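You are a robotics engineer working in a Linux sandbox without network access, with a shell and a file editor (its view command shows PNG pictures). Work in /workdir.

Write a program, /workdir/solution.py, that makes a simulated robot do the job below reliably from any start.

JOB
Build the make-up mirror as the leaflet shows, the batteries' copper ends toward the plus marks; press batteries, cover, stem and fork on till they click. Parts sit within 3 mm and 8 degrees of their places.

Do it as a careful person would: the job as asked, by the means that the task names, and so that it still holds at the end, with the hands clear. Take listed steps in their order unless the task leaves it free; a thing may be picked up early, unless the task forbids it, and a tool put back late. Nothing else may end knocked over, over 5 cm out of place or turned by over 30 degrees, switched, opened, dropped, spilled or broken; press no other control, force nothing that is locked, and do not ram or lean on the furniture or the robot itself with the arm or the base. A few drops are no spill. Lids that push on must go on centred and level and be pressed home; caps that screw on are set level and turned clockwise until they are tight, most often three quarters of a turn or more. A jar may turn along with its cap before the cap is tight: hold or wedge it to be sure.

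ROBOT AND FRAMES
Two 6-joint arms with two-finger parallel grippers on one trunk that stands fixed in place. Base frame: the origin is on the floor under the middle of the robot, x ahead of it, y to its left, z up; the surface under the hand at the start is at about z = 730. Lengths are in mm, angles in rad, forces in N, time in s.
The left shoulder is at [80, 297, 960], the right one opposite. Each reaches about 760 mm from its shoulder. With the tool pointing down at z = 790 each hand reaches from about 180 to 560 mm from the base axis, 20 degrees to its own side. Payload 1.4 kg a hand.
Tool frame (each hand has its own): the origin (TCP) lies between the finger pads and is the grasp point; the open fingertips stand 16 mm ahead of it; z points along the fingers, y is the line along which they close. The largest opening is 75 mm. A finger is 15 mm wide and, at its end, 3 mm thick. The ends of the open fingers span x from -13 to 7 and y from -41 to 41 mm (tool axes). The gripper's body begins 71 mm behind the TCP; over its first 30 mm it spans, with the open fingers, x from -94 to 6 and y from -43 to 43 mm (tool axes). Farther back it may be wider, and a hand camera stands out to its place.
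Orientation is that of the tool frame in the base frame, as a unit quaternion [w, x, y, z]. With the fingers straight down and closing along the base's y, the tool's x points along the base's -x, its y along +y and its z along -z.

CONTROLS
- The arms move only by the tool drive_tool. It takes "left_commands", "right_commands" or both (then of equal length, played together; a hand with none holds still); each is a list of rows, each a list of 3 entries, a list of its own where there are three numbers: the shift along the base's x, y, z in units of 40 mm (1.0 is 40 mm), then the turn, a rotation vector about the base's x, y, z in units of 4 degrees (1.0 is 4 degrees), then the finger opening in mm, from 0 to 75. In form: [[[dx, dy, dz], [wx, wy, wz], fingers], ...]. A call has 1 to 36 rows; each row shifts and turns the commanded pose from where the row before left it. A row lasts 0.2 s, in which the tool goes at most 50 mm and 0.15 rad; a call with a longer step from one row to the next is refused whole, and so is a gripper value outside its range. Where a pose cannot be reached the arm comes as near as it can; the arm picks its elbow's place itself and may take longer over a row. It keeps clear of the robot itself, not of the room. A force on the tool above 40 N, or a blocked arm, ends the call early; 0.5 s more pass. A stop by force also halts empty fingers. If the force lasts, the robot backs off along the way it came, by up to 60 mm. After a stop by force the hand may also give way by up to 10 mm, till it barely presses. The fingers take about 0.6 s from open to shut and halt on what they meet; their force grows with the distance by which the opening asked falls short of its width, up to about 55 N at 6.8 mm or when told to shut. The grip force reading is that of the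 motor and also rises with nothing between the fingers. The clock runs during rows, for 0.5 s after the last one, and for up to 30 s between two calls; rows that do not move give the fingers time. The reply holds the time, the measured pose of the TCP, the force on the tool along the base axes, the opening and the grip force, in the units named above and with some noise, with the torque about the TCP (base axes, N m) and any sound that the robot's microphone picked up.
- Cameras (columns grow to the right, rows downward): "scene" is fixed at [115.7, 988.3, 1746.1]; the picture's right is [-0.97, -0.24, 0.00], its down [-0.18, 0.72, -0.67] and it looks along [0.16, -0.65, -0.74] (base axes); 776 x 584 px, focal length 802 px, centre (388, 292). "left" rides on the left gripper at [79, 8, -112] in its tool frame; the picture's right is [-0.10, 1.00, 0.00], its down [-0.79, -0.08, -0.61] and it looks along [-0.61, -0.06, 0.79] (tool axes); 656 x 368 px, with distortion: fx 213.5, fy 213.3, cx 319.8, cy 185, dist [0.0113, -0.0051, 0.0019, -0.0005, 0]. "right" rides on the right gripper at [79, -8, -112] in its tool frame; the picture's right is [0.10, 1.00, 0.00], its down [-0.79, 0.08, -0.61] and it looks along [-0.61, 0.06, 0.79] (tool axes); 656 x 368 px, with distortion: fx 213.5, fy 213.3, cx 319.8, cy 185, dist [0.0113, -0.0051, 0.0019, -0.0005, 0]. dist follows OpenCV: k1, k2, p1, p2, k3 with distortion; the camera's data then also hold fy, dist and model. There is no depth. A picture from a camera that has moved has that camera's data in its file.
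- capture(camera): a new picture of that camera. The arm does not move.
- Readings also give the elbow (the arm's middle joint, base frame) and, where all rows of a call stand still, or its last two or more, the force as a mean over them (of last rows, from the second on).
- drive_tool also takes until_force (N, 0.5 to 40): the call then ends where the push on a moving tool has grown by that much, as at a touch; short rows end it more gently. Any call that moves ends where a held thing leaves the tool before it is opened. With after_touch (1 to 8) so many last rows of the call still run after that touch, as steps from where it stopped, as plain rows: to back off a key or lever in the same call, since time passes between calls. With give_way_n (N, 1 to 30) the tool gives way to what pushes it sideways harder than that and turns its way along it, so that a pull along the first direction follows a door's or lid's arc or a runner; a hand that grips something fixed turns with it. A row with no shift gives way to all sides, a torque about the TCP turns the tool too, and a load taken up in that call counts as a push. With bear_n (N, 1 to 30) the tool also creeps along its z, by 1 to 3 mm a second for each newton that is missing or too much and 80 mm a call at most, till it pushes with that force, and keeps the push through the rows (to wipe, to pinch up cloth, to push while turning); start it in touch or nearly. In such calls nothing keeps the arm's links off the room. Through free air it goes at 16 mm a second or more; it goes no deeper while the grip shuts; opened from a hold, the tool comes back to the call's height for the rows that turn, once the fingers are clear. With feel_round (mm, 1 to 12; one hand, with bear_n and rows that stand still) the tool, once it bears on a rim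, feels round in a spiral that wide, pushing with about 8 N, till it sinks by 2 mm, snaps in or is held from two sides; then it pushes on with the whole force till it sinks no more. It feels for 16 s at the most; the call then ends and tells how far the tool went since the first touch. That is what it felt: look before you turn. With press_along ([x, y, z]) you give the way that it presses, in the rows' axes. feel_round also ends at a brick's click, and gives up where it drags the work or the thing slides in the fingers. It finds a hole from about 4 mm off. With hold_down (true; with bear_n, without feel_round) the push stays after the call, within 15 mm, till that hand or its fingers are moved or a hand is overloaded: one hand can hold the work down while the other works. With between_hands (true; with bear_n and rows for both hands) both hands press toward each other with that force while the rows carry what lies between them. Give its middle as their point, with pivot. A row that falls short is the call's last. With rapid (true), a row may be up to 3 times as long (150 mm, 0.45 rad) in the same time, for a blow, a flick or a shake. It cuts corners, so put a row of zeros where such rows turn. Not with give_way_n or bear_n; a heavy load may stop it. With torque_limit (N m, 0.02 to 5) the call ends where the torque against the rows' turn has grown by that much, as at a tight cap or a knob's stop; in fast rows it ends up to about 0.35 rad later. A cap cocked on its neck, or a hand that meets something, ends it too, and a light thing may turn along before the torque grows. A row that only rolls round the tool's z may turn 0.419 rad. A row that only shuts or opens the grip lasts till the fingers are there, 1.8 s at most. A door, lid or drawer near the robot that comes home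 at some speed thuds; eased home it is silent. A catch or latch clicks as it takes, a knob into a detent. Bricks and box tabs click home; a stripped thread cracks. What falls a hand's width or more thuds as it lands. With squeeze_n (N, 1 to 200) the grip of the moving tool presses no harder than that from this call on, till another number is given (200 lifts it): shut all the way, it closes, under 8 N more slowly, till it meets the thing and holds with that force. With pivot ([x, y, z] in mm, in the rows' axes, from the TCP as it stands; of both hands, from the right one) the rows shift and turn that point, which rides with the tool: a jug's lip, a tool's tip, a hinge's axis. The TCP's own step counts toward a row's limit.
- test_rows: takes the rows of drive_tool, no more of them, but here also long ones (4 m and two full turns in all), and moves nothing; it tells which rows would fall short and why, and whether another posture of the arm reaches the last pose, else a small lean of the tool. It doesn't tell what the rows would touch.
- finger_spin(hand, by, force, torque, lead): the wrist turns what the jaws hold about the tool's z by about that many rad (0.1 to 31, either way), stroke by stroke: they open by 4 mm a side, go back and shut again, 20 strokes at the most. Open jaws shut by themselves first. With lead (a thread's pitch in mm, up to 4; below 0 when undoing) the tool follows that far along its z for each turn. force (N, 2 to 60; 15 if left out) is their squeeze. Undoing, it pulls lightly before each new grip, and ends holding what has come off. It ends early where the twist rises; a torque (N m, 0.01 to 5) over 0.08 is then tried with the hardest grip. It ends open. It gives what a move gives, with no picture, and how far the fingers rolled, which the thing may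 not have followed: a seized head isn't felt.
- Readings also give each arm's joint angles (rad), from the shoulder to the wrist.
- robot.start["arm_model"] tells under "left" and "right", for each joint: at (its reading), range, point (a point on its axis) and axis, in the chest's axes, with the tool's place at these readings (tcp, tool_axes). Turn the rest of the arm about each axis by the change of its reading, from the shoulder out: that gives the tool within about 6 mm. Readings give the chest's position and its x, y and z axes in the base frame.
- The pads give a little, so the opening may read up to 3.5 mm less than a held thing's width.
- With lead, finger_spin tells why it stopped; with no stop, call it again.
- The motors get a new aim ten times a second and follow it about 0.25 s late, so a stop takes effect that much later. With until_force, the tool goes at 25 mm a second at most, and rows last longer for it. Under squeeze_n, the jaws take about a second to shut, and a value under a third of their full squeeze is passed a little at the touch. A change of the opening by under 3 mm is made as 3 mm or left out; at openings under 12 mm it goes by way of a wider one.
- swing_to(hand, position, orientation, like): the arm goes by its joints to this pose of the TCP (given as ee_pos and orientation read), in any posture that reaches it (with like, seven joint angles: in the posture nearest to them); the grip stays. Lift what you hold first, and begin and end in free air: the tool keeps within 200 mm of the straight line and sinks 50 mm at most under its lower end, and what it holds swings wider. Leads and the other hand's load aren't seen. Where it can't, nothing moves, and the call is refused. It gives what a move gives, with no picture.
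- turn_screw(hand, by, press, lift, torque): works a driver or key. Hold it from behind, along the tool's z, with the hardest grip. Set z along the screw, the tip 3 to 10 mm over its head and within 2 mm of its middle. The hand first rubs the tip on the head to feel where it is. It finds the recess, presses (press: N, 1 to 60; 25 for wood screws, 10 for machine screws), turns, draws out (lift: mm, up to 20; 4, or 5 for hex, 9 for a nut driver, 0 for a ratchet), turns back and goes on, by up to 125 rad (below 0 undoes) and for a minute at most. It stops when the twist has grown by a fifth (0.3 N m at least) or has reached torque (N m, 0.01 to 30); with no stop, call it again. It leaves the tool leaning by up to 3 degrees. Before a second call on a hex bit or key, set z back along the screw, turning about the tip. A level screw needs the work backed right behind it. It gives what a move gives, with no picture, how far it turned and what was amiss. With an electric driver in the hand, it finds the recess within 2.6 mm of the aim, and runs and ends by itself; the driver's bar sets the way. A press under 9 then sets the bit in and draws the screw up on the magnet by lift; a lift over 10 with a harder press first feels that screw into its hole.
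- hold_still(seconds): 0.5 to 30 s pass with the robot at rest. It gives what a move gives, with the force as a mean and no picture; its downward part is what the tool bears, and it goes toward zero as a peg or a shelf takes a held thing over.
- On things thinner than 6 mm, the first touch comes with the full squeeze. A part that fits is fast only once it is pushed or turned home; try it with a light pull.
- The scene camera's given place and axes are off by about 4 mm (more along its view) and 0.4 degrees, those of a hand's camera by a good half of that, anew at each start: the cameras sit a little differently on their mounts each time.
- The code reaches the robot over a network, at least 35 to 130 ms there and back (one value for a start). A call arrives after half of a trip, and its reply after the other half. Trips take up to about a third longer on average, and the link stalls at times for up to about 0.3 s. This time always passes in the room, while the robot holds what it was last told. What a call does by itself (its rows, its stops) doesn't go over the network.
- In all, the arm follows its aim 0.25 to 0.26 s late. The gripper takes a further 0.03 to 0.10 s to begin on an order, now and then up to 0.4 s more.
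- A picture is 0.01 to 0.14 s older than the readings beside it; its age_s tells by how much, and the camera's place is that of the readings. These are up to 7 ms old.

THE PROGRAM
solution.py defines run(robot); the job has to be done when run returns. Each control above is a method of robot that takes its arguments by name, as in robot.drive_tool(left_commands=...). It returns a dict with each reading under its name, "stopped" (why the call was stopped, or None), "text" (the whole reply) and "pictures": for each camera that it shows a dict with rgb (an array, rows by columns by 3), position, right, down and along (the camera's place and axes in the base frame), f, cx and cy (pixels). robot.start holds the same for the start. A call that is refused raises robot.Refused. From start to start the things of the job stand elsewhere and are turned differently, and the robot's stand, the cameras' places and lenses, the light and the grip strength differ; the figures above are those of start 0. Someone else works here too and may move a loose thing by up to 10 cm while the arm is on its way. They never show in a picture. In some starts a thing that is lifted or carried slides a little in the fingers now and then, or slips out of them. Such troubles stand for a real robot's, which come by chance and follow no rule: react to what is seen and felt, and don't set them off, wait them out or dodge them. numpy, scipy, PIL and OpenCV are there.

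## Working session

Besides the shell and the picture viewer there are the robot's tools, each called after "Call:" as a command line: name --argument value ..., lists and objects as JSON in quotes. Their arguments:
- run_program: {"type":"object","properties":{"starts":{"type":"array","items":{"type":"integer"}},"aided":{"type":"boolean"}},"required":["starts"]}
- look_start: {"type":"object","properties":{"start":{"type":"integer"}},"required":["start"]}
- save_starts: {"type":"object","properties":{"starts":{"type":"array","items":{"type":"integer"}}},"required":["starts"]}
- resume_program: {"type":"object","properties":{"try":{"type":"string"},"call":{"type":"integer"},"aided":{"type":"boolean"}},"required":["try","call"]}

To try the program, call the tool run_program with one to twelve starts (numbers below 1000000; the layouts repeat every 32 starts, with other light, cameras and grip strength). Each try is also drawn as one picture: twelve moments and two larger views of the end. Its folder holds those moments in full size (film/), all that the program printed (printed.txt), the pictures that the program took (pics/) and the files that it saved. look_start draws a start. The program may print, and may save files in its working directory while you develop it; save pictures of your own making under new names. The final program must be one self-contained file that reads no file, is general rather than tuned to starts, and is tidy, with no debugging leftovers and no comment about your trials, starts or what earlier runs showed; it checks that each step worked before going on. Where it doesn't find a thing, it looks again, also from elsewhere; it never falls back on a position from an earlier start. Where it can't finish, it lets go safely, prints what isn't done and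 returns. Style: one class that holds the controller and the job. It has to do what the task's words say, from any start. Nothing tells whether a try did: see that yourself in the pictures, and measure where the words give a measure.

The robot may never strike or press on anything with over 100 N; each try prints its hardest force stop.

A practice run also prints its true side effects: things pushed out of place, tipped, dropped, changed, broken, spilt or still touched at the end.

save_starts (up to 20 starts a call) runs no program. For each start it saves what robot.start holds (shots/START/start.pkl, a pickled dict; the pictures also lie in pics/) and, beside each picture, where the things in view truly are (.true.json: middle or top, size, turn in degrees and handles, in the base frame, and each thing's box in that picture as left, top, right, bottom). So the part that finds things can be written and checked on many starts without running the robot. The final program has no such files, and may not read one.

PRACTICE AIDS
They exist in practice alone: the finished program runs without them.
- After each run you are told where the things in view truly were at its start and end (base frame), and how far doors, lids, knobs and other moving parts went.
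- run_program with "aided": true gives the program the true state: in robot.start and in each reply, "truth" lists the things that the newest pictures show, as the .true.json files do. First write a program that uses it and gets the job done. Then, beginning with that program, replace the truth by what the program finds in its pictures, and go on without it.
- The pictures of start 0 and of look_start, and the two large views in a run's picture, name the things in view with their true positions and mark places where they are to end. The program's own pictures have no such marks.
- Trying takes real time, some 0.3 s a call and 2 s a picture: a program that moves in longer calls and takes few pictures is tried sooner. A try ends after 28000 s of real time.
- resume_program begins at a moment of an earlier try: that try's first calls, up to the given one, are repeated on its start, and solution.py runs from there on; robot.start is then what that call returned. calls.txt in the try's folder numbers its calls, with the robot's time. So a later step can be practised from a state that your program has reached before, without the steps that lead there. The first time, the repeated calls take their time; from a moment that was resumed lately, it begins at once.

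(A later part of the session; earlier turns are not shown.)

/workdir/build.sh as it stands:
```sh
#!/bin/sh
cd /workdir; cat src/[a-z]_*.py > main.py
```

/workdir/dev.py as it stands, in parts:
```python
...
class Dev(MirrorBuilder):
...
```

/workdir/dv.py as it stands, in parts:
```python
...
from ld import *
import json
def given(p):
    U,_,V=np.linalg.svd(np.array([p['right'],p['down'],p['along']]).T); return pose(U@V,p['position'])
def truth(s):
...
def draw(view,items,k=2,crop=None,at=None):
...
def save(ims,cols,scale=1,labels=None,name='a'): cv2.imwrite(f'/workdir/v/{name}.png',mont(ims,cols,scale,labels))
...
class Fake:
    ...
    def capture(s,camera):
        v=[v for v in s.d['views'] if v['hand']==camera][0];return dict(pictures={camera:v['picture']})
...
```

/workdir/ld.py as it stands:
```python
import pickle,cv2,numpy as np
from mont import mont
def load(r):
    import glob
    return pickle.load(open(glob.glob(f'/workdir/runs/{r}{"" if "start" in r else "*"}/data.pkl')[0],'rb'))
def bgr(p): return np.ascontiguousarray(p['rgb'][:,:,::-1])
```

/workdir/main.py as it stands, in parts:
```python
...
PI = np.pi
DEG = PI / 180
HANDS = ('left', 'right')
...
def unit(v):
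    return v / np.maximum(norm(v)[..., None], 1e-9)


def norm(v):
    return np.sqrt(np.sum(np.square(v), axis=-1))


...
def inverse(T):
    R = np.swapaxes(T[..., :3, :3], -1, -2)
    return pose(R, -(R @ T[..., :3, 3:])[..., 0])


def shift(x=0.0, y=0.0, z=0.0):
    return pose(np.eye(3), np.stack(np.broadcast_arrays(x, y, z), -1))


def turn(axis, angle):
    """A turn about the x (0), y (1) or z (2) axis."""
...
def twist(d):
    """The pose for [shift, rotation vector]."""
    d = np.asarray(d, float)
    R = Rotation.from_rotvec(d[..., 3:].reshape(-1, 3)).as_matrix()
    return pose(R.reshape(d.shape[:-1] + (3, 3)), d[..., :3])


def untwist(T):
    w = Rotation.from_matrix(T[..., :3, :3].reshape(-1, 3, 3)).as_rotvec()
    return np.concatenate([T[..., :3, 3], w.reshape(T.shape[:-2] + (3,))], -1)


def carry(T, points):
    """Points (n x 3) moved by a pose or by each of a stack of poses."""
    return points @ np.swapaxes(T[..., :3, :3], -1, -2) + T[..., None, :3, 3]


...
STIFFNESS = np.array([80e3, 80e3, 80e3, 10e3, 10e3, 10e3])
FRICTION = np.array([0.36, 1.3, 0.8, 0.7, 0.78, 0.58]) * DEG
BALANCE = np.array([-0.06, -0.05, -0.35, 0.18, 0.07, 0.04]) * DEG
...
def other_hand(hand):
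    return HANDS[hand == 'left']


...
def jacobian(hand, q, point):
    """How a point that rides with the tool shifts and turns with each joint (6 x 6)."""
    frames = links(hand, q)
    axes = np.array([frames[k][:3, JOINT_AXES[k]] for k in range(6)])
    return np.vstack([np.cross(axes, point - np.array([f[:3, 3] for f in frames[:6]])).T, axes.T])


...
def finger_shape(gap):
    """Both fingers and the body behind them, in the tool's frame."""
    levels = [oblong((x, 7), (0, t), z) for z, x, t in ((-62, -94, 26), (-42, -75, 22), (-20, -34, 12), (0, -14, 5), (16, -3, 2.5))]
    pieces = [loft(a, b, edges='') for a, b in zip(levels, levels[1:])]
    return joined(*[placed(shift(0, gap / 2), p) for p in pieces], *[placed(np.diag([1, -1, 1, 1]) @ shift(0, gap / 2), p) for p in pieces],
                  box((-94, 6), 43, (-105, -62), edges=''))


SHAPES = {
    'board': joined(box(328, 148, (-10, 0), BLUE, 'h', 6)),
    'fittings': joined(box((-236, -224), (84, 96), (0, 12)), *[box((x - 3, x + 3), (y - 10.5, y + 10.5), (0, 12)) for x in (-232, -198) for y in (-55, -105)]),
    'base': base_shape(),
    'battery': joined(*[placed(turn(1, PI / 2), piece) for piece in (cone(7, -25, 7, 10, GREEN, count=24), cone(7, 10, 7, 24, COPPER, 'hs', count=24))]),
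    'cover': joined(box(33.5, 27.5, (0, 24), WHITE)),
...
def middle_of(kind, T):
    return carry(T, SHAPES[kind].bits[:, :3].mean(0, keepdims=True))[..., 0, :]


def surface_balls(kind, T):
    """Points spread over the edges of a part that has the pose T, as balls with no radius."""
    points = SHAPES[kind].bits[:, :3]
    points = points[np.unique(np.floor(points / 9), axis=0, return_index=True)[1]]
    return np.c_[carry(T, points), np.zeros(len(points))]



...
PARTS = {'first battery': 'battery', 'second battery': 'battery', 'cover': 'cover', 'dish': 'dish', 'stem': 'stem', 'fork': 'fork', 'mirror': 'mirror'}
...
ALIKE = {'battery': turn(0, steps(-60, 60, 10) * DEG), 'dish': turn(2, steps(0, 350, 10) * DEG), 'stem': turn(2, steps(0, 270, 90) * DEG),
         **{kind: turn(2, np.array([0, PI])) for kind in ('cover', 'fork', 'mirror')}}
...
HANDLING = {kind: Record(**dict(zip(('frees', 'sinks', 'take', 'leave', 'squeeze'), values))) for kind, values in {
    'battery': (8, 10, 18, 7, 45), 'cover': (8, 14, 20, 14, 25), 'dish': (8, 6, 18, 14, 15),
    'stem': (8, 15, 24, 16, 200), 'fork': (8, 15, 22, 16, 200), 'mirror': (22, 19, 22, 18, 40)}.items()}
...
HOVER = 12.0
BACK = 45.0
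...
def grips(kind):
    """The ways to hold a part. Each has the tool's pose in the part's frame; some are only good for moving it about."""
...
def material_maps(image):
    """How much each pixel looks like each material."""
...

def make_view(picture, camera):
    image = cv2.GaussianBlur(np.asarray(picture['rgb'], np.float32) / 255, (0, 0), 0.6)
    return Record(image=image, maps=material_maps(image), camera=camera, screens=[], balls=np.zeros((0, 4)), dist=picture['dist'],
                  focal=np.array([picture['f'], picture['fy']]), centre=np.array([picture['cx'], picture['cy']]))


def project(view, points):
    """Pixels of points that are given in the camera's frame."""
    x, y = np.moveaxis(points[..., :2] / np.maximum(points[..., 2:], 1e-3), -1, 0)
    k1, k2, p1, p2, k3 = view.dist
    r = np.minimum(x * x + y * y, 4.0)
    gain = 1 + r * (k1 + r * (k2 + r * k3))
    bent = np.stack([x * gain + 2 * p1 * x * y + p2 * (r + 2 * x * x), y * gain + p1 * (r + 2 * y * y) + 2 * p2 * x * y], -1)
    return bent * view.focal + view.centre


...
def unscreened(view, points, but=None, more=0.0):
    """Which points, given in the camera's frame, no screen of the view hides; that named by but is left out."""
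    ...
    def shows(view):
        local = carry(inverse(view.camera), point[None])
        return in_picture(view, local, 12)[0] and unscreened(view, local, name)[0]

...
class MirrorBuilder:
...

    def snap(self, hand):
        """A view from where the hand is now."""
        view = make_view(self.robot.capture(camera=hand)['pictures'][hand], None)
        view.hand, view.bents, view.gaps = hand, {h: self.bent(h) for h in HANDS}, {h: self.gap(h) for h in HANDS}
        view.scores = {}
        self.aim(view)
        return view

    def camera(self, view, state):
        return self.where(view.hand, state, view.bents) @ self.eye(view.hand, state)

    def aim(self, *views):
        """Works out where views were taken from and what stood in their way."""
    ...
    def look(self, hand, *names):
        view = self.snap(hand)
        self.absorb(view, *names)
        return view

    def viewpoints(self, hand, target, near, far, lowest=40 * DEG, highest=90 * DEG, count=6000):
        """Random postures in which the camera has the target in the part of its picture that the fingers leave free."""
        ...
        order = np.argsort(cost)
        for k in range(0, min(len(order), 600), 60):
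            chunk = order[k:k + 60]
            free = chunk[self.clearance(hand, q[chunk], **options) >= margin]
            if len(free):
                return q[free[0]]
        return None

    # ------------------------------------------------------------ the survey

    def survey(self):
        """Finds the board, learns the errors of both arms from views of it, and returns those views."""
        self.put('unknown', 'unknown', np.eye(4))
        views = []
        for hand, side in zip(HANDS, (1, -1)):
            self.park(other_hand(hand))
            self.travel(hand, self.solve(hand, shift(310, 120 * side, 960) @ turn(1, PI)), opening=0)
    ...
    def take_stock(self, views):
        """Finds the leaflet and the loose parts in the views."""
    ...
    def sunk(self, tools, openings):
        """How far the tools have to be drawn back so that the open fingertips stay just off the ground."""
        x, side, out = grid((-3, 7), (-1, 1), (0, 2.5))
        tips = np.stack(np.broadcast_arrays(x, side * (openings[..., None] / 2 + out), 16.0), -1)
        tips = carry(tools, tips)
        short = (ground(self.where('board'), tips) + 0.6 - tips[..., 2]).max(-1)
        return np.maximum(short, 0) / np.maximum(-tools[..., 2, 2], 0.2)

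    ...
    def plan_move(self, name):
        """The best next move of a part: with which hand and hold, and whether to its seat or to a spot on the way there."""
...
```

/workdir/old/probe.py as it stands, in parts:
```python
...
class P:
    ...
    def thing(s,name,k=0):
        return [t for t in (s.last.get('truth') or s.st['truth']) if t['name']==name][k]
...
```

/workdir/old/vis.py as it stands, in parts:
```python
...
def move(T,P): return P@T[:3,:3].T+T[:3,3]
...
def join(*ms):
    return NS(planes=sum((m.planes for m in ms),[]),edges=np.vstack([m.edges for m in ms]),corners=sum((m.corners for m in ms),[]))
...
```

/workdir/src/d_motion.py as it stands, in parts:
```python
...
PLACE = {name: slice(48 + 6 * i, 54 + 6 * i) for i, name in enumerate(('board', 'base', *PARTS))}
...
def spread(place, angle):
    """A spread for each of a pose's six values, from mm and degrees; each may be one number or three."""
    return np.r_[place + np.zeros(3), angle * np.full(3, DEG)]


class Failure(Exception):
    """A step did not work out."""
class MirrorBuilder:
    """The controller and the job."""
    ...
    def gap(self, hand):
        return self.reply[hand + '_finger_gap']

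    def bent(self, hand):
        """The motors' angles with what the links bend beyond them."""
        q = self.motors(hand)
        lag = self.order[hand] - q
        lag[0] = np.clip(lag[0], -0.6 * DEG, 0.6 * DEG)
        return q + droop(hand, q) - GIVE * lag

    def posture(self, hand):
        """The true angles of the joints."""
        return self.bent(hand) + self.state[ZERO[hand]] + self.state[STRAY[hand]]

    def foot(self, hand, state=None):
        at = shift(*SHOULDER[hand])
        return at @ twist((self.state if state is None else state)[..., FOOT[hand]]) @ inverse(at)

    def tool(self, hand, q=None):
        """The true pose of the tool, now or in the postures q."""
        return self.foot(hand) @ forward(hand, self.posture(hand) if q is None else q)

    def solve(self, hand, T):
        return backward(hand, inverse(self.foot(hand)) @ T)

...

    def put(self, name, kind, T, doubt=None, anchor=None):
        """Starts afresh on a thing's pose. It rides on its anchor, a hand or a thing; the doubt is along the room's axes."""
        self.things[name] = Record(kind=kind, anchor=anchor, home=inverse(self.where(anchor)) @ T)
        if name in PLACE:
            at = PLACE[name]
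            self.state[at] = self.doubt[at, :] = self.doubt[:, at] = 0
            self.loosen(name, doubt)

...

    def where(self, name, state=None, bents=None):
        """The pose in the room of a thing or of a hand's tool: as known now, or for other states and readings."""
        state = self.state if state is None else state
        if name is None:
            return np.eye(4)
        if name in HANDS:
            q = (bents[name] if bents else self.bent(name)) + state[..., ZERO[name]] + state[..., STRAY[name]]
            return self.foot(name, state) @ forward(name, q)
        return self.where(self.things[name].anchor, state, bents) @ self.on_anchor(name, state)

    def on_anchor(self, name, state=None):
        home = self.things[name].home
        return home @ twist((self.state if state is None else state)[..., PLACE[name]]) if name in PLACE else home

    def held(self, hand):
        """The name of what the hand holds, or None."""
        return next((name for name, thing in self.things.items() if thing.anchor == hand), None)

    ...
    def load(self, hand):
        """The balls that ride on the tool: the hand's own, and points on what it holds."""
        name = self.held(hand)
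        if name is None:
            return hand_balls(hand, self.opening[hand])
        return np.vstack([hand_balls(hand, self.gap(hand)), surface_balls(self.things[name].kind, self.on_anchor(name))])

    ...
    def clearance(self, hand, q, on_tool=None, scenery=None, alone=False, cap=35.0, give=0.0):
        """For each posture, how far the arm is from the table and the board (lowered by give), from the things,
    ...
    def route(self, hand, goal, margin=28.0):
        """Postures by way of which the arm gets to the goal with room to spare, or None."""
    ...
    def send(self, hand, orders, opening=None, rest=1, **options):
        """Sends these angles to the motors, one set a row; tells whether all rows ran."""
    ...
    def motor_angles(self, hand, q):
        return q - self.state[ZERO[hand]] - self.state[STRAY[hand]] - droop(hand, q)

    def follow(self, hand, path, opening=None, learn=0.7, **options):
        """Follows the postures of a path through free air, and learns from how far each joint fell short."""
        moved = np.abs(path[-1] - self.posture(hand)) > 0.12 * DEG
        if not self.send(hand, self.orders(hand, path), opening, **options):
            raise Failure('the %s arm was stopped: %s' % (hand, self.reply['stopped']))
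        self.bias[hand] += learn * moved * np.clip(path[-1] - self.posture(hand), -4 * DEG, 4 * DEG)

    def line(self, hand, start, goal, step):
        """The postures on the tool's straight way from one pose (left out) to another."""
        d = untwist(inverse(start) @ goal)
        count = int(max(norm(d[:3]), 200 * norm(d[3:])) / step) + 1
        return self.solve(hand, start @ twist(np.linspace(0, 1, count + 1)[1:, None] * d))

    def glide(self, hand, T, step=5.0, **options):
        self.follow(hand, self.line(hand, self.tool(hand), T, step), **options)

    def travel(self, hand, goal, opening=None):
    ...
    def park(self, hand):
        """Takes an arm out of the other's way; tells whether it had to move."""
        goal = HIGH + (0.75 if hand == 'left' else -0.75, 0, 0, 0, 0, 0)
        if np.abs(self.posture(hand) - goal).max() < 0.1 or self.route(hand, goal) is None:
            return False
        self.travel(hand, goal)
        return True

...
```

```bash
cd /workdir && cat > solution.py <<'EOF'
import sys; sys.path.insert(0,'/workdir')
from dev import *
def run(robot):
    s=Dev(robot);h='left'
    s.park('right')
    rng=np.random.default_rng(1)
    for T in (shift(400,100,880)@turn(1,PI)@turn(2,0.5),shift(520,150,880)@turn(1,PI-0.5)):
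        q0=s.solve(h,T);s.travel(h,q0)
        sign=np.array([1,1,-1,1,1,1.])
        def trial(label,make):
            b=np.zeros(6);out=[];eq=[]
            for k in range(7):
                goal=q0+rng.normal(size=6)*0.15*DEG
                s.send(h,[s.motor_angles(h,goal)+BALANCE+b+d for d in make()],rest=1)
                e=s.posture(h)-goal;b-=e*(0.9 if k==0 else 0.4);eq.append(e/DEG)
                out.append(s.tool(h)[:3,3]-s.tool(h,goal)[:3,3])
            out=np.array(out);eq=np.array(eq)
            print(label,'first',eq[0],'rms q',np.sqrt((eq[2:]**2).mean(0)),'xyz',np.sqrt((out[2:]**2).mean(0)))
        F=FRICTION
        trial('step1.5',lambda:[-sign*(F+1.5*DEG)]*3+[sign*F])
        trial('step0.7',lambda:[-sign*(F+.7*DEG)]*3+[sign*F])
        trial('ramp2/3',lambda:[-sign*(F+2*DEG)]*3+[sign*(F-x*DEG) for x in(1.33,.66,0)])
        trial('dither ',lambda:[sign*(F+0.7*DEG)*a*(-1)**k for k,a in enumerate(np.linspace(1.3,0.3,9))]+[0*F])
        trial('dither2',lambda:[sign*(F+0.5*DEG)*a*(-1)**k for k,a in enumerate(np.linspace(1.1,0.4,7)) for _ in (0,1)]+[0*F])
EOF
./build.sh
```

```text
(no output)
```

Call:
run_program --starts '[34,39]' --aided true

```text
start 34: the program ran to its end; ended at 181 s after 75 calls; force stops 0; side effects: none; picture: runs/017_start34/film.png
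truly, at the start (base frame, mm): earring dish middle [262.0, -217.0, 752.0], turned 79.0 degrees; round mirror middle [445.0, -153.0, 799.0], turned -89.0 degrees; battery middle [209.0, 253.0, 747.0], turned 17.0 degrees; battery middle [468.0, 133.0, 747.0], turned 41.0 degrees; battery cover middle [260.0, 339.0, 752.0], turned -176.0 degrees; mirror stem middle [385.0, -149.0, 754.0], turned 70.0 degrees; mirror fork middle [487.0, 316.0, 749.0], turned -15.0 degrees; mirror base middle [375.0, 70.0, 758.0], turned -89.0 degrees; blue work board middle [355.0, 70.0, 766.0], turned -89.0 degrees
truly, at the end (base frame, mm): earring dish middle [262.0, -217.0, 752.0], turned 79.0 degrees; round mirror middle [445.0, -153.0, 799.0], turned -89.0 degrees; battery middle [209.0, 253.0, 747.0], turned 17.0 degrees; battery cover middle [260.0, 339.0, 752.0], turned -176.0 degrees; mirror stem middle [385.0, -149.0, 754.0], turned 70.0 degrees; mirror fork middle [487.0, 316.0, 749.0], turned -15.0 degrees; mirror base middle [375.0, 70.0, 758.0], turned -89.0 degrees; blue work board middle [355.0, 70.0, 766.0], turned -89.0 degrees; make-up mirror leaflet middle [725.0, 23.0, 863.0], turned -88.0 degrees
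step1.5 first [-0.09 -0.4   0.34 -0.02  0.23  0.14] rms q [0.14 0.4  0.52 0.27 0.06 0.14] xyz [1.22 0.8  1.09]
step0.7 first [-0.15  0.32 -0.78  0.5   0.13 -0.01] rms q [0.14 0.26 0.38 0.21 0.08 0.18] xyz [0.78 1.14 0.52]
ramp2/3 first [-0.12 -0.06 -0.4   0.58  0.08  0.13] rms q [0.1  0.26 0.26 0.14 0.11 0.16] xyz [0.77 0.41 1.06]
dither  first [-0.41  0.38 -0.09  0.34  0.08  0.14] rms q [0.15 0.18 0.26 0.17 0.08 0.13] xyz [0.98 0.74 1.44]
dither2 first [-0.32  0.06 -0.09  0.26  0.12  0.21] rms q [0.12 0.26 0.2  0.09 0.1  0.09] xyz [0.65 1.06 2.03]
step1.5 first [ 0.13 -0.1  -0.61  0.52 -0.1   0.1 ] rms q [0.21 0.23 0.53 0.45 0.2  0.17] xyz [0.82 1.51 1.19]
step0.7 first [-0.28  0.2  -0.83  0.67 -0.11  0.15] rms q [0.15 0.19 0.32 0.22 0.09 0.18] xyz [0.7  1.49 0.96]
ramp2/3 first [-0.27  0.16 -0.79  0.67 -0.11  0.21] rms q [0.17 0.14 0.2  0.29 0.23 0.17] xyz [0.64 1.06 0.99]
dither  first [-0.2   0.51 -0.32  0.61 -0.04  0.1 ] rms q [0.1  0.09 0.47 0.28 0.02 0.11] xyz [1.66 0.9  2.76]
dither2 first [-0.03  0.16 -0.25  0.54 -0.19  0.15] rms q [0.18 0.29 0.18 0.16 0.14 0.16] xyz [1.11 1.45 2.29]

start 39: the program ran to its end; ended at 186 s after 75 calls; force stops 0; side effects: none; picture: runs/017_start39/film.png
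truly, at the start (base frame, mm): earring dish middle [471.0, -295.0, 752.0], turned 22.0 degrees; round mirror middle [567.0, -257.0, 799.0], turned -84.0 degrees; battery middle [529.0, 173.0, 747.0], turned 61.0 degrees; battery middle [561.0, 27.0, 747.0], turned 67.0 degrees; battery cover middle [265.0, 192.0, 749.0], turned -4.0 degrees; mirror stem middle [431.0, -235.0, 754.0], turned -5.0 degrees; mirror fork middle [323.0, 68.0, 749.0], turned -5.0 degrees; mirror base middle [477.0, -40.0, 758.0], turned -84.0 degrees; blue work board middle [457.0, -42.0, 766.0], turned -84.0 degrees
truly, at the end (base frame, mm): earring dish middle [471.0, -295.0, 752.0], turned 22.0 degrees; round mirror middle [567.0, -257.0, 799.0], turned -84.0 degrees; battery middle [529.0, 173.0, 747.0], turned 61.0 degrees; battery middle [561.0, 27.0, 747.0], turned 67.0 degrees; battery cover middle [265.0, 192.0, 749.0], turned -4.0 degrees; mirror stem middle [431.0, -235.0, 754.0], turned -5.0 degrees; mirror fork middle [323.0, 68.0, 749.0], turned -5.0 degrees; mirror base middle [477.0, -40.0, 758.0], turned -84.0 degrees; blue work board middle [457.0, -42.0, 766.0], turned -84.0 degrees; make-up mirror leaflet middle [809.0, 82.0, 863.0], turned -90.0 degrees
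step1.5 first [-0.18  0.24 -0.62  0.53  0.37 -0.17] rms q [0.15 0.38 0.5  0.41 0.07 0.1 ] xyz [0.93 0.64 2.08]
step0.7 first [-0.55 -0.38 -0.03  0.27  0.26 -0.19] rms q [0.24 0.3  0.4  0.28 0.17 0.18] xyz [1.28 1.13 0.8 ]
ramp2/3 first [-0.07 -0.6   0.75 -0.2   0.07 -0.35] rms q [0.24 0.32 0.46 0.3  0.15 0.27] xyz [0.96 1.4  0.51]
dither  first [-0.29  0.55 -0.36  0.42  0.24  0.09] rms q [0.04 0.16 0.31 0.2  0.09 0.11] xyz [0.99 0.33 1.18]
dither2 first [-0.31  0.04  0.76 -0.33  0.3   0.15] rms q [0.06 0.27 0.45 0.32 0.1  0.1 ] xyz [0.94 0.79 2.4 ]
step1.5 first [-0.12 -0.29  0.32  0.14  0.21  0.04] rms q [0.31 0.42 0.54 0.34 0.11 0.12] xyz [1.64 2.4  1.54]
step0.7 first [-0.67 -0.56  0.79 -0.49  0.44  0.15] rms q [0.42 0.48 0.59 0.44 0.21 0.33] xyz [1.31 3.33 1.92]
ramp2/3 first [-0.14 -0.12  0.31  0.02 -0.   -0.2 ] rms q [0.07 0.22 0.21 0.23 0.12 0.15] xyz [0.76 0.77 1.67]
dither  first [-0.14  0.32 -0.36  0.61  0.1  -0.03] rms q [0.1  0.14 0.31 0.3  0.1  0.17] xyz [0.4  0.75 0.79]
dither2 first [-0.09  0.29  0.15  0.1   0.04 -0.08] rms q [0.19 0.23 0.51 0.3  0.09 0.09] xyz [1.65 1.12 1.87]
```

```bash
cd /workdir
python3 - <<'EOF'
import re
p='src/d_motion.py';t=open(p).read()
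a=t.index("    def put(self");b=t.index("    def where(self")
t=t[:a]+'''    def put(self, name, kind, T, doubt=None, anchor=None, frame=None):
        """Starts afresh on a thing's pose, with a doubt as for loosen. It rides on its anchor, a hand or a thing."""
        self.things[name] = Record(kind=kind, anchor=anchor, home=inverse(self.where(anchor)) @ T)
        if name in PLACE:
            at = PLACE[name]
            self.state[at] = self.doubt[at, :] = self.doubt[:, at] = 0
            self.loosen(name, doubt, frame)

    def loosen(self, name, doubt, frame=None):
        """Allows for a thing's having moved by about so much along and about the axes of a frame, or the room's at its middle."""
        T = self.where(name)
        frame = shift(*middle_of(self.things[name].kind, T)) if frame is None else frame
        root = untwist(inverse(T) @ frame @ twist(np.diag(doubt) * 1e-3) @ inverse(frame) @ T).T * 1e3
        self.doubt[PLACE[name], PLACE[name]] += root @ root.T

'''+t[b:]
open(p,'w').write(t)
p='src/e_look.py';t=open(p).read()
a=t.index("    # ------------------------------------------------------------ the survey")
t=t[:a]+'''    def watch(self, hand, name, points, near, far, lowest, highest, unlike=()):
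        """Brings a camera to where it shows the points of a thing, from another side than the given eyes; tells whether it could."""
        target = points.mean(0)
        q, cameras = self.viewpoints(hand, target, near, far, lowest, highest)
        rays = cameras[:, :3, 3] - target
        cost = 0.004 * norm(rays) + 0.15 * norm(q - self.posture(hand))
        for eye in unlike:
            cost += 1.5 * (unit(rays) @ unit(eye - target)) ** 2
        order = np.argsort(cost)[:240]
        order = order[self.clearance(hand, q[order]) >= 30][:60]
        view = self.outlook(hand)
        view.screens = [screen for screen in view.screens if screen[0] != hand]
        for k in order:
            view.camera = cameras[k]
            cost[k] += 3 * (1 - unscreened(view, carry(inverse(view.camera), points), name).mean())
        for k in order[np.argsort(cost[order])][:4]:
            if self.route(hand, q[k]):
                self.travel(hand, q[k], None if self.held(hand) else 0)
                return True
        return False

'''+t[a:]
t=t.replace('''    def snap(self, hand):
        """A view from where the hand is now."""
        view = make_view(self.robot.capture(camera=hand)['pictures'][hand], None)
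        view.hand, view.bents, view.gaps = hand, {h: self.bent(h) for h in HANDS}, {h: self.gap(h) for h in HANDS}
        view.scores = {}
        self.aim(view)
        return view
''','''    def outlook(self, hand, **picture):
        """A view from where the hand is now."""
        view = Record(hand=hand, bents={h: self.bent(h) for h in HANDS}, gaps={h: self.gap(h) for h in HANDS}, scores={}, **picture)
        self.aim(view)
        return view

    def snap(self, hand):
        self.reply = self.robot.capture(camera=hand)
        return self.outlook(hand, **develop(self.reply['pictures'][hand]))
''')
open(p,'w').write(t)
p='src/c_vision.py';t=open(p).read()
a=t.index("def make_view");b=t.index("def project")
t=t[:a]+'''def develop(picture):
    image = cv2.GaussianBlur(np.asarray(picture['rgb'], np.float32) / 255, (0, 0), 0.6)
    return dict(image=image, maps=material_maps(image), dist=picture['dist'],
                focal=np.array([picture['f'], picture['fy']]), centre=np.array([picture['cx'], picture['cy']]))


'''+t[b:]
open(p,'w').write(t)
t=open('dv.py').read()
t=t.replace("import json\n","import json\ndef make_view(p,camera): return Record(camera=camera,screens=[],balls=np.zeros((0,4)),**develop(p))\n",1)
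open('dv.py','w').write(t)
EOF
cat > src/g_hand.py <<'EOF'

    # ------------------------------------------------------------ taking and letting go

    def grip(self, hand, opening, **options):
        self.send(hand, [], opening, rest=3, **options)

    def reach(self, hand, start, goal, within, step=4.0, tries=3):
        """Goes straight from one tool pose to another, and again if the TCP ends farther off than so much."""
        for _ in range(tries):
            self.follow(hand, self.line(hand, self.tool(hand), goal, step))
            if norm(self.tool(hand)[:3, 3] - goal[:3, 3]) < within:
                break
            self.glide(hand, start, learn=0.3)

    def take(self, name, move):
        hand, kind = move.hand, PARTS[name]
        how, in_part = HANDLING[kind], inverse(self.where(name)) @ move.tool

        def tool():
            T = self.where(name) @ in_part
            return T @ shift(z=-self.sunk(T, np.array(move.opening)))

        self.travel(hand, self.solve(hand, tool() @ shift(z=-BACK)), move.opening)
        if not self.look(hand, name).shows[name]:
            raise Failure('the %s is not where it was' % name)
        self.glide(hand, tool() @ shift(z=-22))
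        self.look(hand, name)
        self.reach(hand, tool() @ shift(z=-15), tool(), 2.0)
        self.look(hand, name)
        before = inverse(self.tool(hand)) @ self.where(name)
        self.grip(hand, 0, squeeze_n=how.squeeze)
        print('   gap %.1f of %.1f' % (self.gap(hand), move.hold['width']), untwist(before @ move.hold['pose']) / spread(1, 1))
        if abs(self.gap(hand) - move.hold['width'] + 1) > 4:
            raise Failure('the fingers missed the %s' % name)
        self.hold = move.hold.copy()
        off = untwist(before @ move.hold['pose']) * (1, 0, 1, 0, 1, 0)
        self.put(name, kind, self.tool(hand) @ twist(off) @ inverse(move.hold['pose']), spread((1, 0.4, 1), (1.5, 2.5, 1.5)), hand, self.tool(hand))
        self.glide(hand, shift(z=how.frees + 12) @ self.tool(hand))
        self.look(hand, name)

    def let_go(self, name, anchor, doubt):
        hand, kind = self.things[name].anchor, PARTS[name]
        T = self.where(name)
        self.grip(hand, min(self.gap(hand) + HANDLING[kind].leave, 75))
        self.put(name, kind, T, doubt, anchor)
        self.glide(hand, self.tool(hand) @ shift(z=-BACK), learn=0.3)

    def holding_at(self, name, T):
        """The tool's pose at which the held part has the pose T."""
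        return T @ inverse(self.on_anchor(name))

    def set_down(self, name, spot):
        hand = self.things[name].anchor
        self.travel(hand, self.solve(hand, self.holding_at(name, shift(z=HOVER + 8) @ spot)))
        self.loosen(name, spread((0.5, 0.1, 0.5), (0.3, 1, 0.3)), self.tool(hand))
        self.look(hand, name)
        self.glide(hand, self.holding_at(name, shift(z=-2) @ spot), 3.0, learn=0)
        self.let_go(name, 'board', spread((2, 2, 1), 3))
        self.look(hand, name)

    # ------------------------------------------------------------ fitting

    def leaning(self, hand, q, point, force):
        """How far the motors have to be told beyond the posture q for the point to push with this force."""
        return jacobian(hand, q, carry(inverse(self.foot(hand)), point[None])[0])[:3].T @ force / STIFFNESS

    def seat_near(self, name, T):
        """Of the poses in which the part sits right, that which is turned least from T."""
        seats = self.seats(name)
        return seats[np.argmin(norm(untwist(inverse(seats) @ T)[:, 3:]))]

    def offset(self, name):
        """How far the part is from its seat, along and about the seat's axes."""
        on, place = self.seat_of[name]
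        T = self.where(name)
        frame = self.where(on) @ place
        return untwist(inverse(frame) @ T @ inverse(self.seat_near(name, T)) @ frame)

    def hover(self, name, goal):
        hand, how = self.things[name].anchor, HANDLING[PARTS[name]]
        other = other_hand(hand)
        self.travel(hand, self.solve(hand, self.holding_at(name, shift(z=how.sinks + HOVER) @ goal)))
        self.loosen(name, spread((0.5, 0.1, 0.5), (0.3, 1, 0.3)), self.tool(hand))
        view = self.look(hand, name)
        points = np.vstack([surface_balls(PARTS[name], T)[::2, :3] for T in (goal, self.where(name))])
        points = points[points[:, 2] < points[:, 2].min() + how.sinks + HOVER + 30]
        if self.watch(other, name, points, 140, 230, 20 * DEG, 65 * DEG, [view.camera[:3, 3]]):
            self.look(other, name)
            return [hand, other]
        return [hand]
EOF
cat > dev.py <<'EOF'
"""development wrapper: records pictures and replies"""
from main import *
import main
import pickle,time,copy,traceback,sys,os,glob
np.set_printoptions(suppress=True,precision=1,linewidth=170)
class Rec:
    def __init__(s,r,n=0): s.r=r;s.start=r.start;s.Refused=r.Refused;s.n=n;s.calls=[]
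    def __getattr__(s,name):
        def f(**k):
            x=getattr(s.r,name)(**k);s.n+=1
            s.calls.append((s.n,name,k,{a:b for a,b in x.items() if a!='pictures'}));return x
        return f
KNOWN=('time_s','left_','right_','chest','left joints','right joints')
class Dev(MirrorBuilder):
    def __init__(s,robot,resume=None):
        s.log=[];s.t0=time.time()
        if resume:
            d=pickle.load(open(resume,'rb'));n=d.pop('n');vars(s).update(d);s.robot=Rec(robot,n);s.reply=robot.start
            s.grips={k:grips(k) for k in ALIKE}
        else: super().__init__(Rec(robot))
    def memory(s): return {k:v for k,v in vars(s).items() if k not in('robot','log','grips','reply','t0')}
    def checkpoint(s,label):
        pickle.dump(dict(s.memory(),n=s.robot.n),open('ck_%d.pkl'%s.robot.n,'wb'));print('#',s.robot.n,label,'t=%.0f'%s.reply['time_s'])
    def note(s,h):
        extra=[l for l in s.reply['text'].split('\n') if not l.startswith(KNOWN)]
        if extra or s.reply['stopped']: print('   TEXT',s.robot.n,extra,s.reply['stopped'])
    def snap(s,h):
        v=super().snap(h);s.log.append(v);v.picture=s.reply['pictures'][h];v.truth=s.reply.get('truth');v.call=s.robot.n
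        v.before=(s.state.copy(),s.doubt.copy(),copy.deepcopy(s.things));return v
    def absorb(s,v,*names):
        super().absorb(v,*names);v.names=names;v.after={n:(t.kind,s.where(n)) for n,t in s.things.items()};v.cam=v.camera.copy();v.scr=[(n,T,g) for n,_,T,g in v.screens]
    def dump(s):
        views=[{k:x for k,x in vars(v).items() if k not in('image','maps','screens')} for v in s.log]
        pickle.dump(dict(views=views,memory=s.memory(),calls=s.robot.calls,start={k:v for k,v in s.robot.start.items() if k!='pictures'}),open('data.pkl','wb'))
        print('real %.0f s'%(time.time()-s.t0))
def start(robot):
    """a fresh builder, or that of the checkpoint which fits the moment resumed"""
    if robot.start['time_s']<1: return Dev(robot)
    return Dev(robot,open('/workdir/resume.txt').read().strip())
def sc(v): return ' '.join('%s %.2f/%d'%(k[:5],a,b) for k,(a,b) in v.scores.items())
EOF
cat >> dv.py <<'EOF'
def revive(d,x):
    """a logged view, aimed as it was after the look"""
    v=Record(**x);vars(v).update(develop(x['picture']))
    if hasattr(v,'cam'):
        v.camera=v.cam;v.screens=[(n,finger_shape(v.gaps[n]) if n in HANDS else SHAPES[v.after[n][0]],T,g) for n,T,g in v.scr]
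    else: v.screens=[];v.after={};v.names=()
    return v
def builder(d,x=None):
    s=MirrorBuilder.__new__(MirrorBuilder);vars(s).update(copy.deepcopy(d['memory']))
    if x:
        s.state,s.doubt,s.things=copy.deepcopy(x['before']);s.reply=[c[3] for c in d['calls'] if c[0]==x['call']][0];s.last_seen_at=dict(x['bents'])
    return s
import copy
EOF
cat > sv.py <<'EOF'
"""sv.py run first last [zoom] [plain]: the views of a run between two calls, with the model drawn in"""
from dv import *
import sys
d=load(sys.argv[1]);a,b=int(sys.argv[2]),int(sys.argv[3]);k=float(sys.argv[4]) if len(sys.argv)>4 else 2;ims=[];lab=[]
for x in d['views']:
    if a<=x['call']<=b:
        v=revive(d,x);names=[n for n in list(v.names)+['base','board'] if n in v.after]
        items=[(n,SHAPES[v.after[n][0]],v.after[n][1],(0,0,255) if n in v.names else (0,255,0)) for n in names]
        at=middle_of(*v.after[names[0]]) if names else None
        ims.append(draw(v,[] if len(sys.argv)>5 else items,k,(500,400) if k>1 else None,at));lab.append('%d %s '%(v.call,v.hand[0])+' '.join('%s%.2f'%(n[:3],s[0]) for n,s in v.scores.items()))
save(ims,3 if k>1 else 2,1,lab)
EOF
cat > solution.py <<'EOF'
import sys; sys.path.insert(0,'/workdir')
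from dev import *
def run(robot):
    s=start(robot)
    try:
        s.take_stock(s.survey());s.checkpoint('stock')
        name='first battery'
        m=s.plan_move(name);s.take(name,m);s.checkpoint('taken')
        eyes=s.hover(name,m.goal);s.checkpoint('hover')
        h=m.hand
        print(s.offset(name)/spread(1,1))
        for z in (14,0):
            s.glide(h,s.holding_at(name,shift(z=z)@s.seat_near(name,s.where(name))),3,learn=0.5*(z>0))
            print(z,s.offset(name)/spread(1,1))
            for e in eyes: v=s.look(e,name);print('  ',sc(v),s.offset(name)/spread(1,1))
        s.checkpoint('down')
        q=s.posture(h);o=s.order[h];p=s.where(name)[:3,3]
        for F in (3,8,14,20,26):
            s.send(h,[o+s.leaning(h,q,p,np.array([0,0,-F]))],rest=3)
            print(F,s.offset(name)/spread(1,1),s.reply[h+'_contact_force'])
            for e in eyes[1:]: v=s.look(e,name);print('  ',sc(v),s.offset(name)/spread(1,1))
        s.send(h,[o],rest=2)
        s.let_go(name,'base',spread(1,2))
        for e in eyes: v=s.look(e,name);print('  ',sc(v),s.offset(name)/spread(1,1))
    except Exception: traceback.print_exc(file=sys.stdout)
    s.dump()
EOF
./build.sh
```

```text
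(no output)
```

Call:
run_program --starts '[34]' --aided true

```text
start 34: the program ran to its end; ended at 9 s after 5 calls; force stops 0; side effects: none; picture: runs/018_start34/film.png
truly, at the start (base frame, mm): earring dish middle [262.0, -217.0, 752.0], turned 79.0 degrees; round mirror middle [445.0, -153.0, 799.0], turned -89.0 degrees; battery middle [209.0, 253.0, 747.0], turned 17.0 degrees; battery middle [468.0, 133.0, 747.0], turned 41.0 degrees; battery cover middle [260.0, 339.0, 752.0], turned -176.0 degrees; mirror stem middle [385.0, -149.0, 754.0], turned 70.0 degrees; mirror fork middle [487.0, 316.0, 749.0], turned -15.0 degrees; mirror base middle [375.0, 70.0, 758.0], turned -89.0 degrees; blue work board middle [355.0, 70.0, 766.0], turned -89.0 degrees
truly, at the end (base frame, mm): earring dish middle [262.0, -217.0, 752.0], turned 79.0 degrees; round mirror middle [445.0, -153.0, 799.0], turned -89.0 degrees; battery middle [209.0, 253.0, 747.0], turned 17.0 degrees; battery middle [468.0, 133.0, 747.0], turned 41.0 degrees; battery cover middle [260.0, 339.0, 752.0], turned -176.0 degrees; mirror stem middle [385.0, -149.0, 754.0], turned 70.0 degrees; mirror fork middle [487.0, 316.0, 749.0], turned -15.0 degrees; mirror base middle [375.0, 70.0, 758.0], turned -89.0 degrees; blue work board middle [355.0, 70.0, 766.0], turned -89.0 degrees; make-up mirror leaflet middle [725.0, 23.0, 863.0], turned -88.0 degrees
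Traceback (most recent call last):
  File "solution.py", line 6, in run
    s.take_stock(s.survey());s.checkpoint('stock')
                 ~~~~~~~~^^
  File "/workdir/main.py", line 1160, in survey
    views.append(self.snap(hand))
                 ~~~~~~~~~^^^^^^
  File "/workdir/dev.py", line 28, in snap
    v=super().snap(h);s.log.append(v);v.picture=s.reply['pictures'][h];v.truth=s.reply.get('truth');v.call=s.robot.n
  File "/workdir/main.py", line 1054, in snap
    return self.outlook(hand, **develop(self.reply['pictures'][hand]))
           ~~~~~~~~~~~~^^^^^^^^^^^^^^^^^^^^^^^^^^^^^^^^^^^^^^^^^^^^^^^
  File "/workdir/main.py", line 1048, in outlook
    view = Record(hand=hand, bents={h: self.bent(h) for h in HANDS}, gaps={h: self.gap(h) for h in HANDS}, scores={}, **picture)
                                       ~~~~~~~~~^^^
  File "/workdir/main.py", line 831, in bent
    q = self.motors(hand)
  File "/workdir/main.py", line 821, in motors
    q = joints_from_reading(hand, self.reply[hand + '_joint angles'])
                                  ~~~~~~~~~~^^^^^^^^^^^^^^^^^^^^^^^^
KeyError: 'left_joint angles'
real 7 s
```

```bash
cd /workdir && python3 - <<'EOF'
p='src/e_look.py';t=open(p).read()
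t=t.replace('''        self.reply = self.robot.capture(camera=hand)
        return self.outlook(hand, **develop(self.reply['pictures'][hand]))
''','''        return self.outlook(hand, **develop(self.robot.capture(camera=hand)['pictures'][hand]))
''')
open(p,'w').write(t)
t=open('dev.py').read()
t=t.replace("s.n+=1\n","s.n+=1;s.last=x\n").replace(";s.reply=robot.start","").replace("'grips','reply','t0'","'grips','t0'")
t=t.replace("v.picture=s.reply['pictures'][h];v.truth=s.reply.get('truth')","v.picture=s.robot.last['pictures'][h];v.truth=s.robot.last.get('truth');v.reply={k:x for k,x in s.reply.items() if k!='pictures'}")
t=t.replace("if robot.start['time_s']<1:","if robot.start.get('time_s',9)<1:")
open('dev.py','w').write(t)
t=open('dv.py').read()
t=t.replace("s.reply=[c[3] for c in d['calls'] if c[0]==x['call']][0]","s.reply=x['reply']")
open('dv.py','w').write(t)
EOF
./build.sh
```

```text
(no output)
```

Call:
run_program --starts '[34]' --aided true

```text
start 34: the program ran to its end; ended at 135 s after 65 calls; force stops 0; side effects: none; picture: runs/019_start34/film.png
truly, at the start (base frame, mm): earring dish middle [262.0, -217.0, 752.0], turned 79.0 degrees; round mirror middle [445.0, -153.0, 799.0], turned -89.0 degrees; battery middle [209.0, 253.0, 747.0], turned 17.0 degrees; battery middle [468.0, 133.0, 747.0], turned 41.0 degrees; battery cover middle [260.0, 339.0, 752.0], turned -176.0 degrees; mirror stem middle [385.0, -149.0, 754.0], turned 70.0 degrees; mirror fork middle [487.0, 316.0, 749.0], turned -15.0 degrees; mirror base middle [375.0, 70.0, 758.0], turned -89.0 degrees; blue work board middle [355.0, 70.0, 766.0], turned -89.0 degrees
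truly, at the end (base frame, mm): round mirror middle [445.0, -153.0, 799.0], turned -89.0 degrees; battery middle [387.0, 135.0, 773.0], turned -89.0 degrees; battery middle [468.0, 133.0, 747.0], turned 41.0 degrees; mirror base middle [375.0, 71.0, 758.0], turned -89.0 degrees; blue work board middle [355.0, 70.0, 766.0], turned -89.0 degrees; make-up mirror leaflet middle [725.0, 23.0, 863.0], turned -88.0 degrees
# 37 stock t=75
   gap 12.9 of 14.0 [-1.6 -1.5 -0.5 -0.1 -0.5  0.1]
# 50 taken t=112
# 52 hover t=118
[ 0.2 -5.8 18.9 -0.7  0.3 -0.1]
14 [ 0.3  1.1 13.6 -0.1 -0.1 -0.1]
   board 0.64/81 base 0.53/329 first 0.61/33 [ 0.4  1.  13.7 -0.1 -0.2 -0.1]
0 [ 1.2 -0.1  3.8  0.4  0.3 -0.1]
   board 0.66/82 base 0.53/322 first 0.36/33 [ 0.2 -0.2  4.1  0.4  0.5 -0.1]
# 56 down t=122
3 [ 0.5  0.5  3.8  0.6  0.5 -0.2] [-1.0, -1.4, 5.8]
   TEXT 58 ['heard: snap'] None
8 [ 1.3  0.2 -1.9  0.5  0.5 -0.2] [0.8, -0.6, 9.0]
14 [ 1.1  0.7 -2.   0.6  0.4 -0.2] [1.0, -2.5, 17.4]
20 [ 1.3  0.9 -2.3  0.7  0.4 -0.2] [0.5, 0.0, 21.5]
26 [ 1.   1.  -2.7  0.7  0.4 -0.2] [1.1, 0.0, 27.0]
   board 0.62/87 base 0.54/362 first 0.51/58 [-0.7 -0.1 -1.4  0.4  0.9 -0.4]
real 127 s
```

```bash
cd /workdir && python3 sv.py 019 38 70 3
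```

```text
(no output)
```

View /workdir/v/a.png

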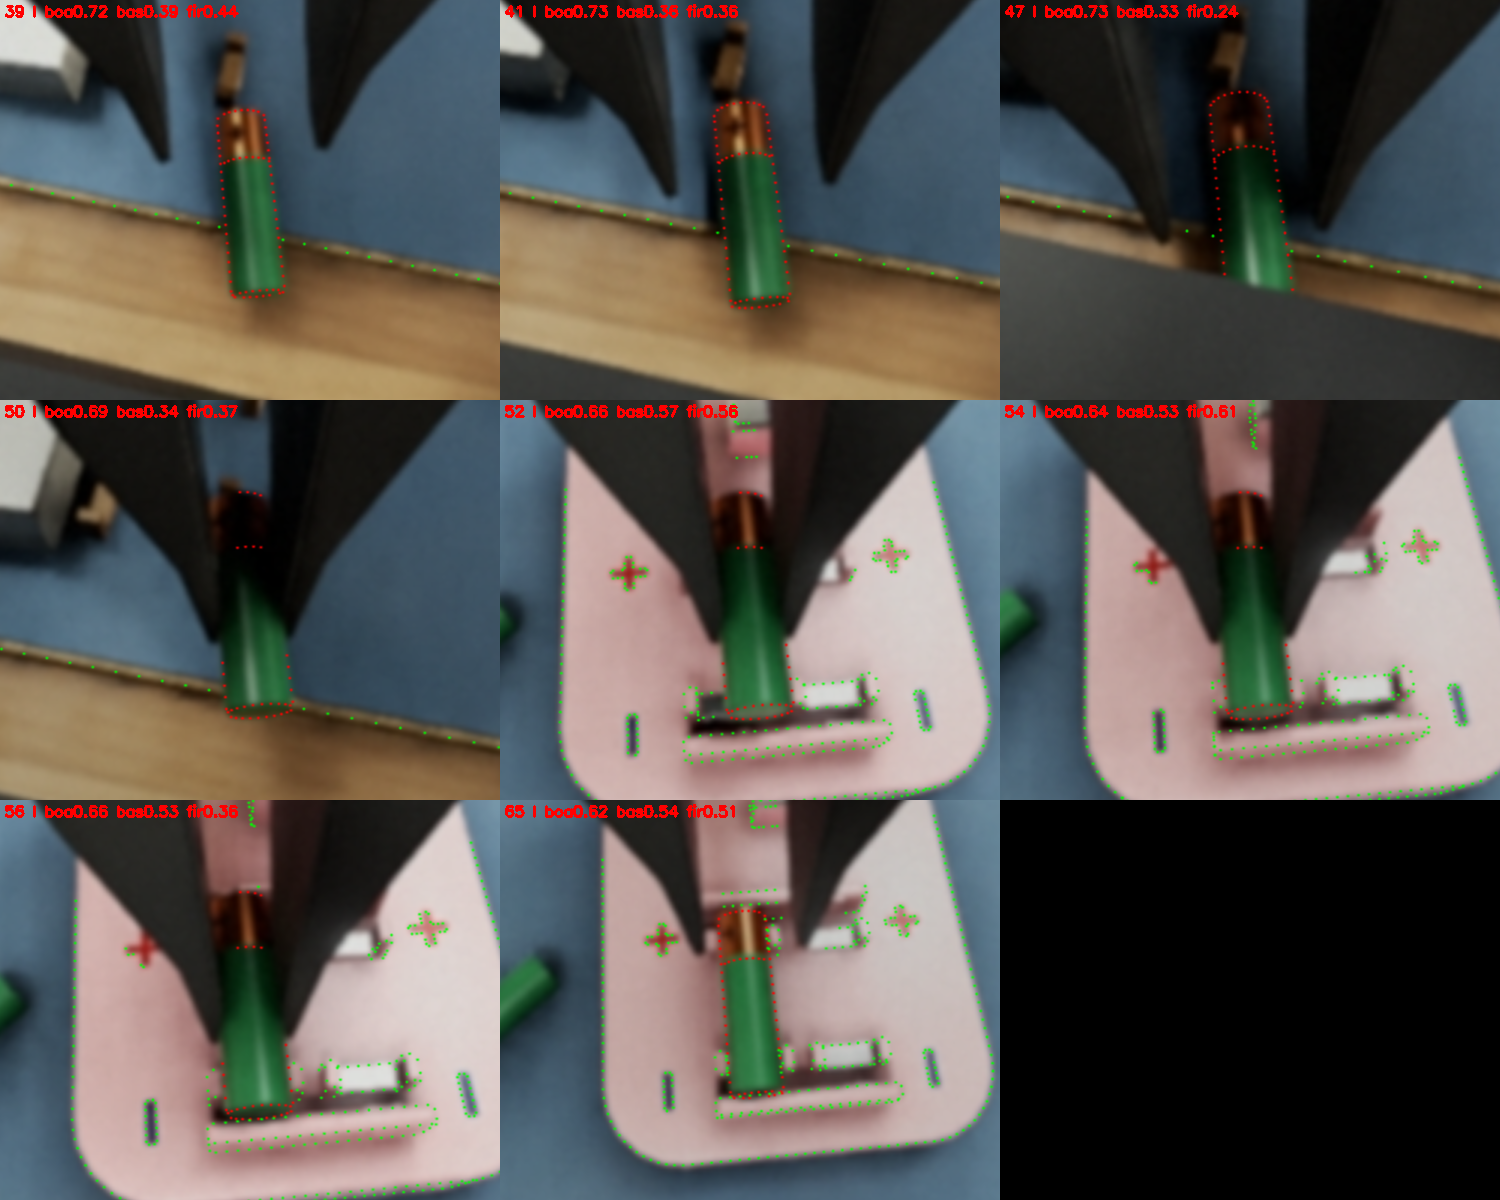

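```bash
cd /workdir && cat > t20.py <<'EOF'
from dv import *
d=pickle.load(open('runs/019_start34/ck_52.pkl','rb'));s=builder(dict(memory=d))
name='first battery';goal=s.seat_near(name,s.where(name));hand='right'
target=goal[:3,3]
for near,far in((140,230),(200,300)):
  q,cams=s.viewpoints(hand,target,near,far,20*DEG,65*DEG,30000);print(len(q))
  c=s.clearance(hand,q);a=s.clearance(hand,q,alone=True);print((c>30).sum(),(c>15).sum(),(a>30).sum())
  r=cams[c>15,:3,3]-target;print(np.c_[np.arctan2(r[:,1],r[:,0])/DEG,np.arcsin(r[:,2]/norm(r))/DEG,norm(r)][:15])
print(s.posture('left'),s.tool('left'),s.posture('right'))
EOF
python3 t20.py
```

```text
5579
0 12 2432
[[ -85.74   28.97  227.79]
 [ -91.47   22.04  218.95]
 [-107.74   31.25  220.4 ]
 [-114.13   22.74  207.26]
 [-118.59   37.69  225.03]
 [-119.18   23.6   222.94]
 [-140.97   24.31  212.52]
 [-141.55   20.52  217.11]
 [-112.98   30.95  204.47]
 [ -82.86   22.7   229.68]
 [-137.23   26.89  173.87]
 [-118.67   34.06  224.78]]
5441
24 176 3556
[[ 174.78   35.31  270.77]
 [ -65.52   37.17  285.23]
 [-115.7    41.81  283.02]
 [-152.41   22.3   293.11]
 [-133.09   22.93  255.67]
 [-122.15   36.57  263.64]
 [-117.84   20.95  295.38]
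 [-127.02   38.33  283.54]
 [-131.46   30.91  298.64]
 [-131.92   23.44  289.71]
 [-125.22   29.75  299.92]
 [-112.09   25.83  284.38]
 [ -82.72   22.92  256.13]
 [-165.14   27.54  271.  ]
 [-165.65   27.2   280.52]]
[-0.66  0.75  1.59  0.98  0.16 -0.88] [[ -0.02   1.    -0.02 377.58]
 [  0.97   0.02   0.23 133.7 ]
 [  0.23  -0.02  -0.97 804.36]
 [  0.     0.     0.     1.  ]] [-0.74 -0.22  1.75  1.2  -0.01 -0.01]
```

```bash
cd /workdir && python3 - <<'EOF'
p='src/g_hand.py';t=open(p).read()
a=t.index("    def hover(self")
t=t[:a]+'''    def hover(self, name, goal):
        hand, how = self.things[name].anchor, HANDLING[PARTS[name]]
        self.travel(hand, self.solve(hand, self.holding_at(name, shift(z=how.sinks + HOVER) @ goal)))
        self.loosen(name, spread((0.5, 0.1, 0.5), (0.3, 1, 0.3)), self.tool(hand))
        self.look(hand, name)

    def over_seat(self, name, height, aside=(0, 0)):
        on, place = self.seat_of[name]
        return self.holding_at(name, shift(z=height) @ shift(*self.where(on)[:3, :2] @ aside) @ self.seat_near(name, self.where(name)))

    def press(self, hand, point, forces):
        """Presses down at a point with one force after the other until it snaps; tells whether it did."""
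        q, order = self.posture(hand), self.order[hand]
        for force in forces:
            self.send(hand, [order + self.leaning(hand, q, point, np.array([0, 0, -force]))], rest=2)
            if 'heard' in self.reply['text']:
                break
        snapped = 'heard' in self.reply['text']
        self.send(hand, [order], rest=1)
        return snapped

    def peck(self, name, aside=(0, 0), within=0.6):
        hand, how = self.things[name].anchor, HANDLING[PARTS[name]]
        for k in range(8):
            self.glide(hand, self.over_seat(name, how.sinks + HOVER, aside), learn=0)
            self.glide(hand, self.over_seat(name, how.sinks + 2, aside), 4.0, learn=0.5)
            if norm(self.offset(name)[:2] - aside) < within:
                break
        a = self.offset(name)
        self.glide(hand, self.over_seat(name, -2, aside), 4.0, learn=0)
        print('   peck', np.array(aside), k, a / spread(1, 1), '->', self.offset(name) / spread(1, 1))
        return self.offset(name)[2]
'''
open(p,'w').write(t)
EOF
cat > solution.py <<'EOF'
import sys; sys.path.insert(0,'/workdir')
from dev import *
def run(robot):
    s=start(robot)
    try:
        if 'board' not in s.things: s.take_stock(s.survey());s.checkpoint('stock')
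        for name in PARTS:
            while 1:
                m=s.plan_move(name);h=m.hand;print(name,h,'cost %.1f'%m.cost,m.seated,m.hold['width']);s.take(name,m)
                if m.seated: break
                s.set_down(name,m.goal)
            s.hover(name,m.goal);s.checkpoint('hover '+name)
            s.glide(h,s.over_seat(name,HANDLING[PARTS[name]].sinks+3));s.look(h,name)
            for k in range(4):
                z=s.peck(name)
                v=s.look(h,name);print('  ',sc(v),s.offset(name)/spread(1,1))
                if z<5: break
            if name not in('dish','mirror'):
                print('  snap',s.press(h,s.where(name)[:3,3],(6,10,15,20,26)),s.offset(name)/spread(1,1),s.reply[h+'_contact_force'])
            s.let_go(name,s.seat_of[name][0],spread(1,2))
            v=s.look(h,name);print('  ',sc(v),s.offset(name)/spread(1,1));s.checkpoint('done '+name)
    except Exception: traceback.print_exc(file=sys.stdout)
    s.dump()
EOF
./build.sh; echo /workdir/runs/019_start34/ck_37.pkl > resume.txt
```

```text
(no output)
```

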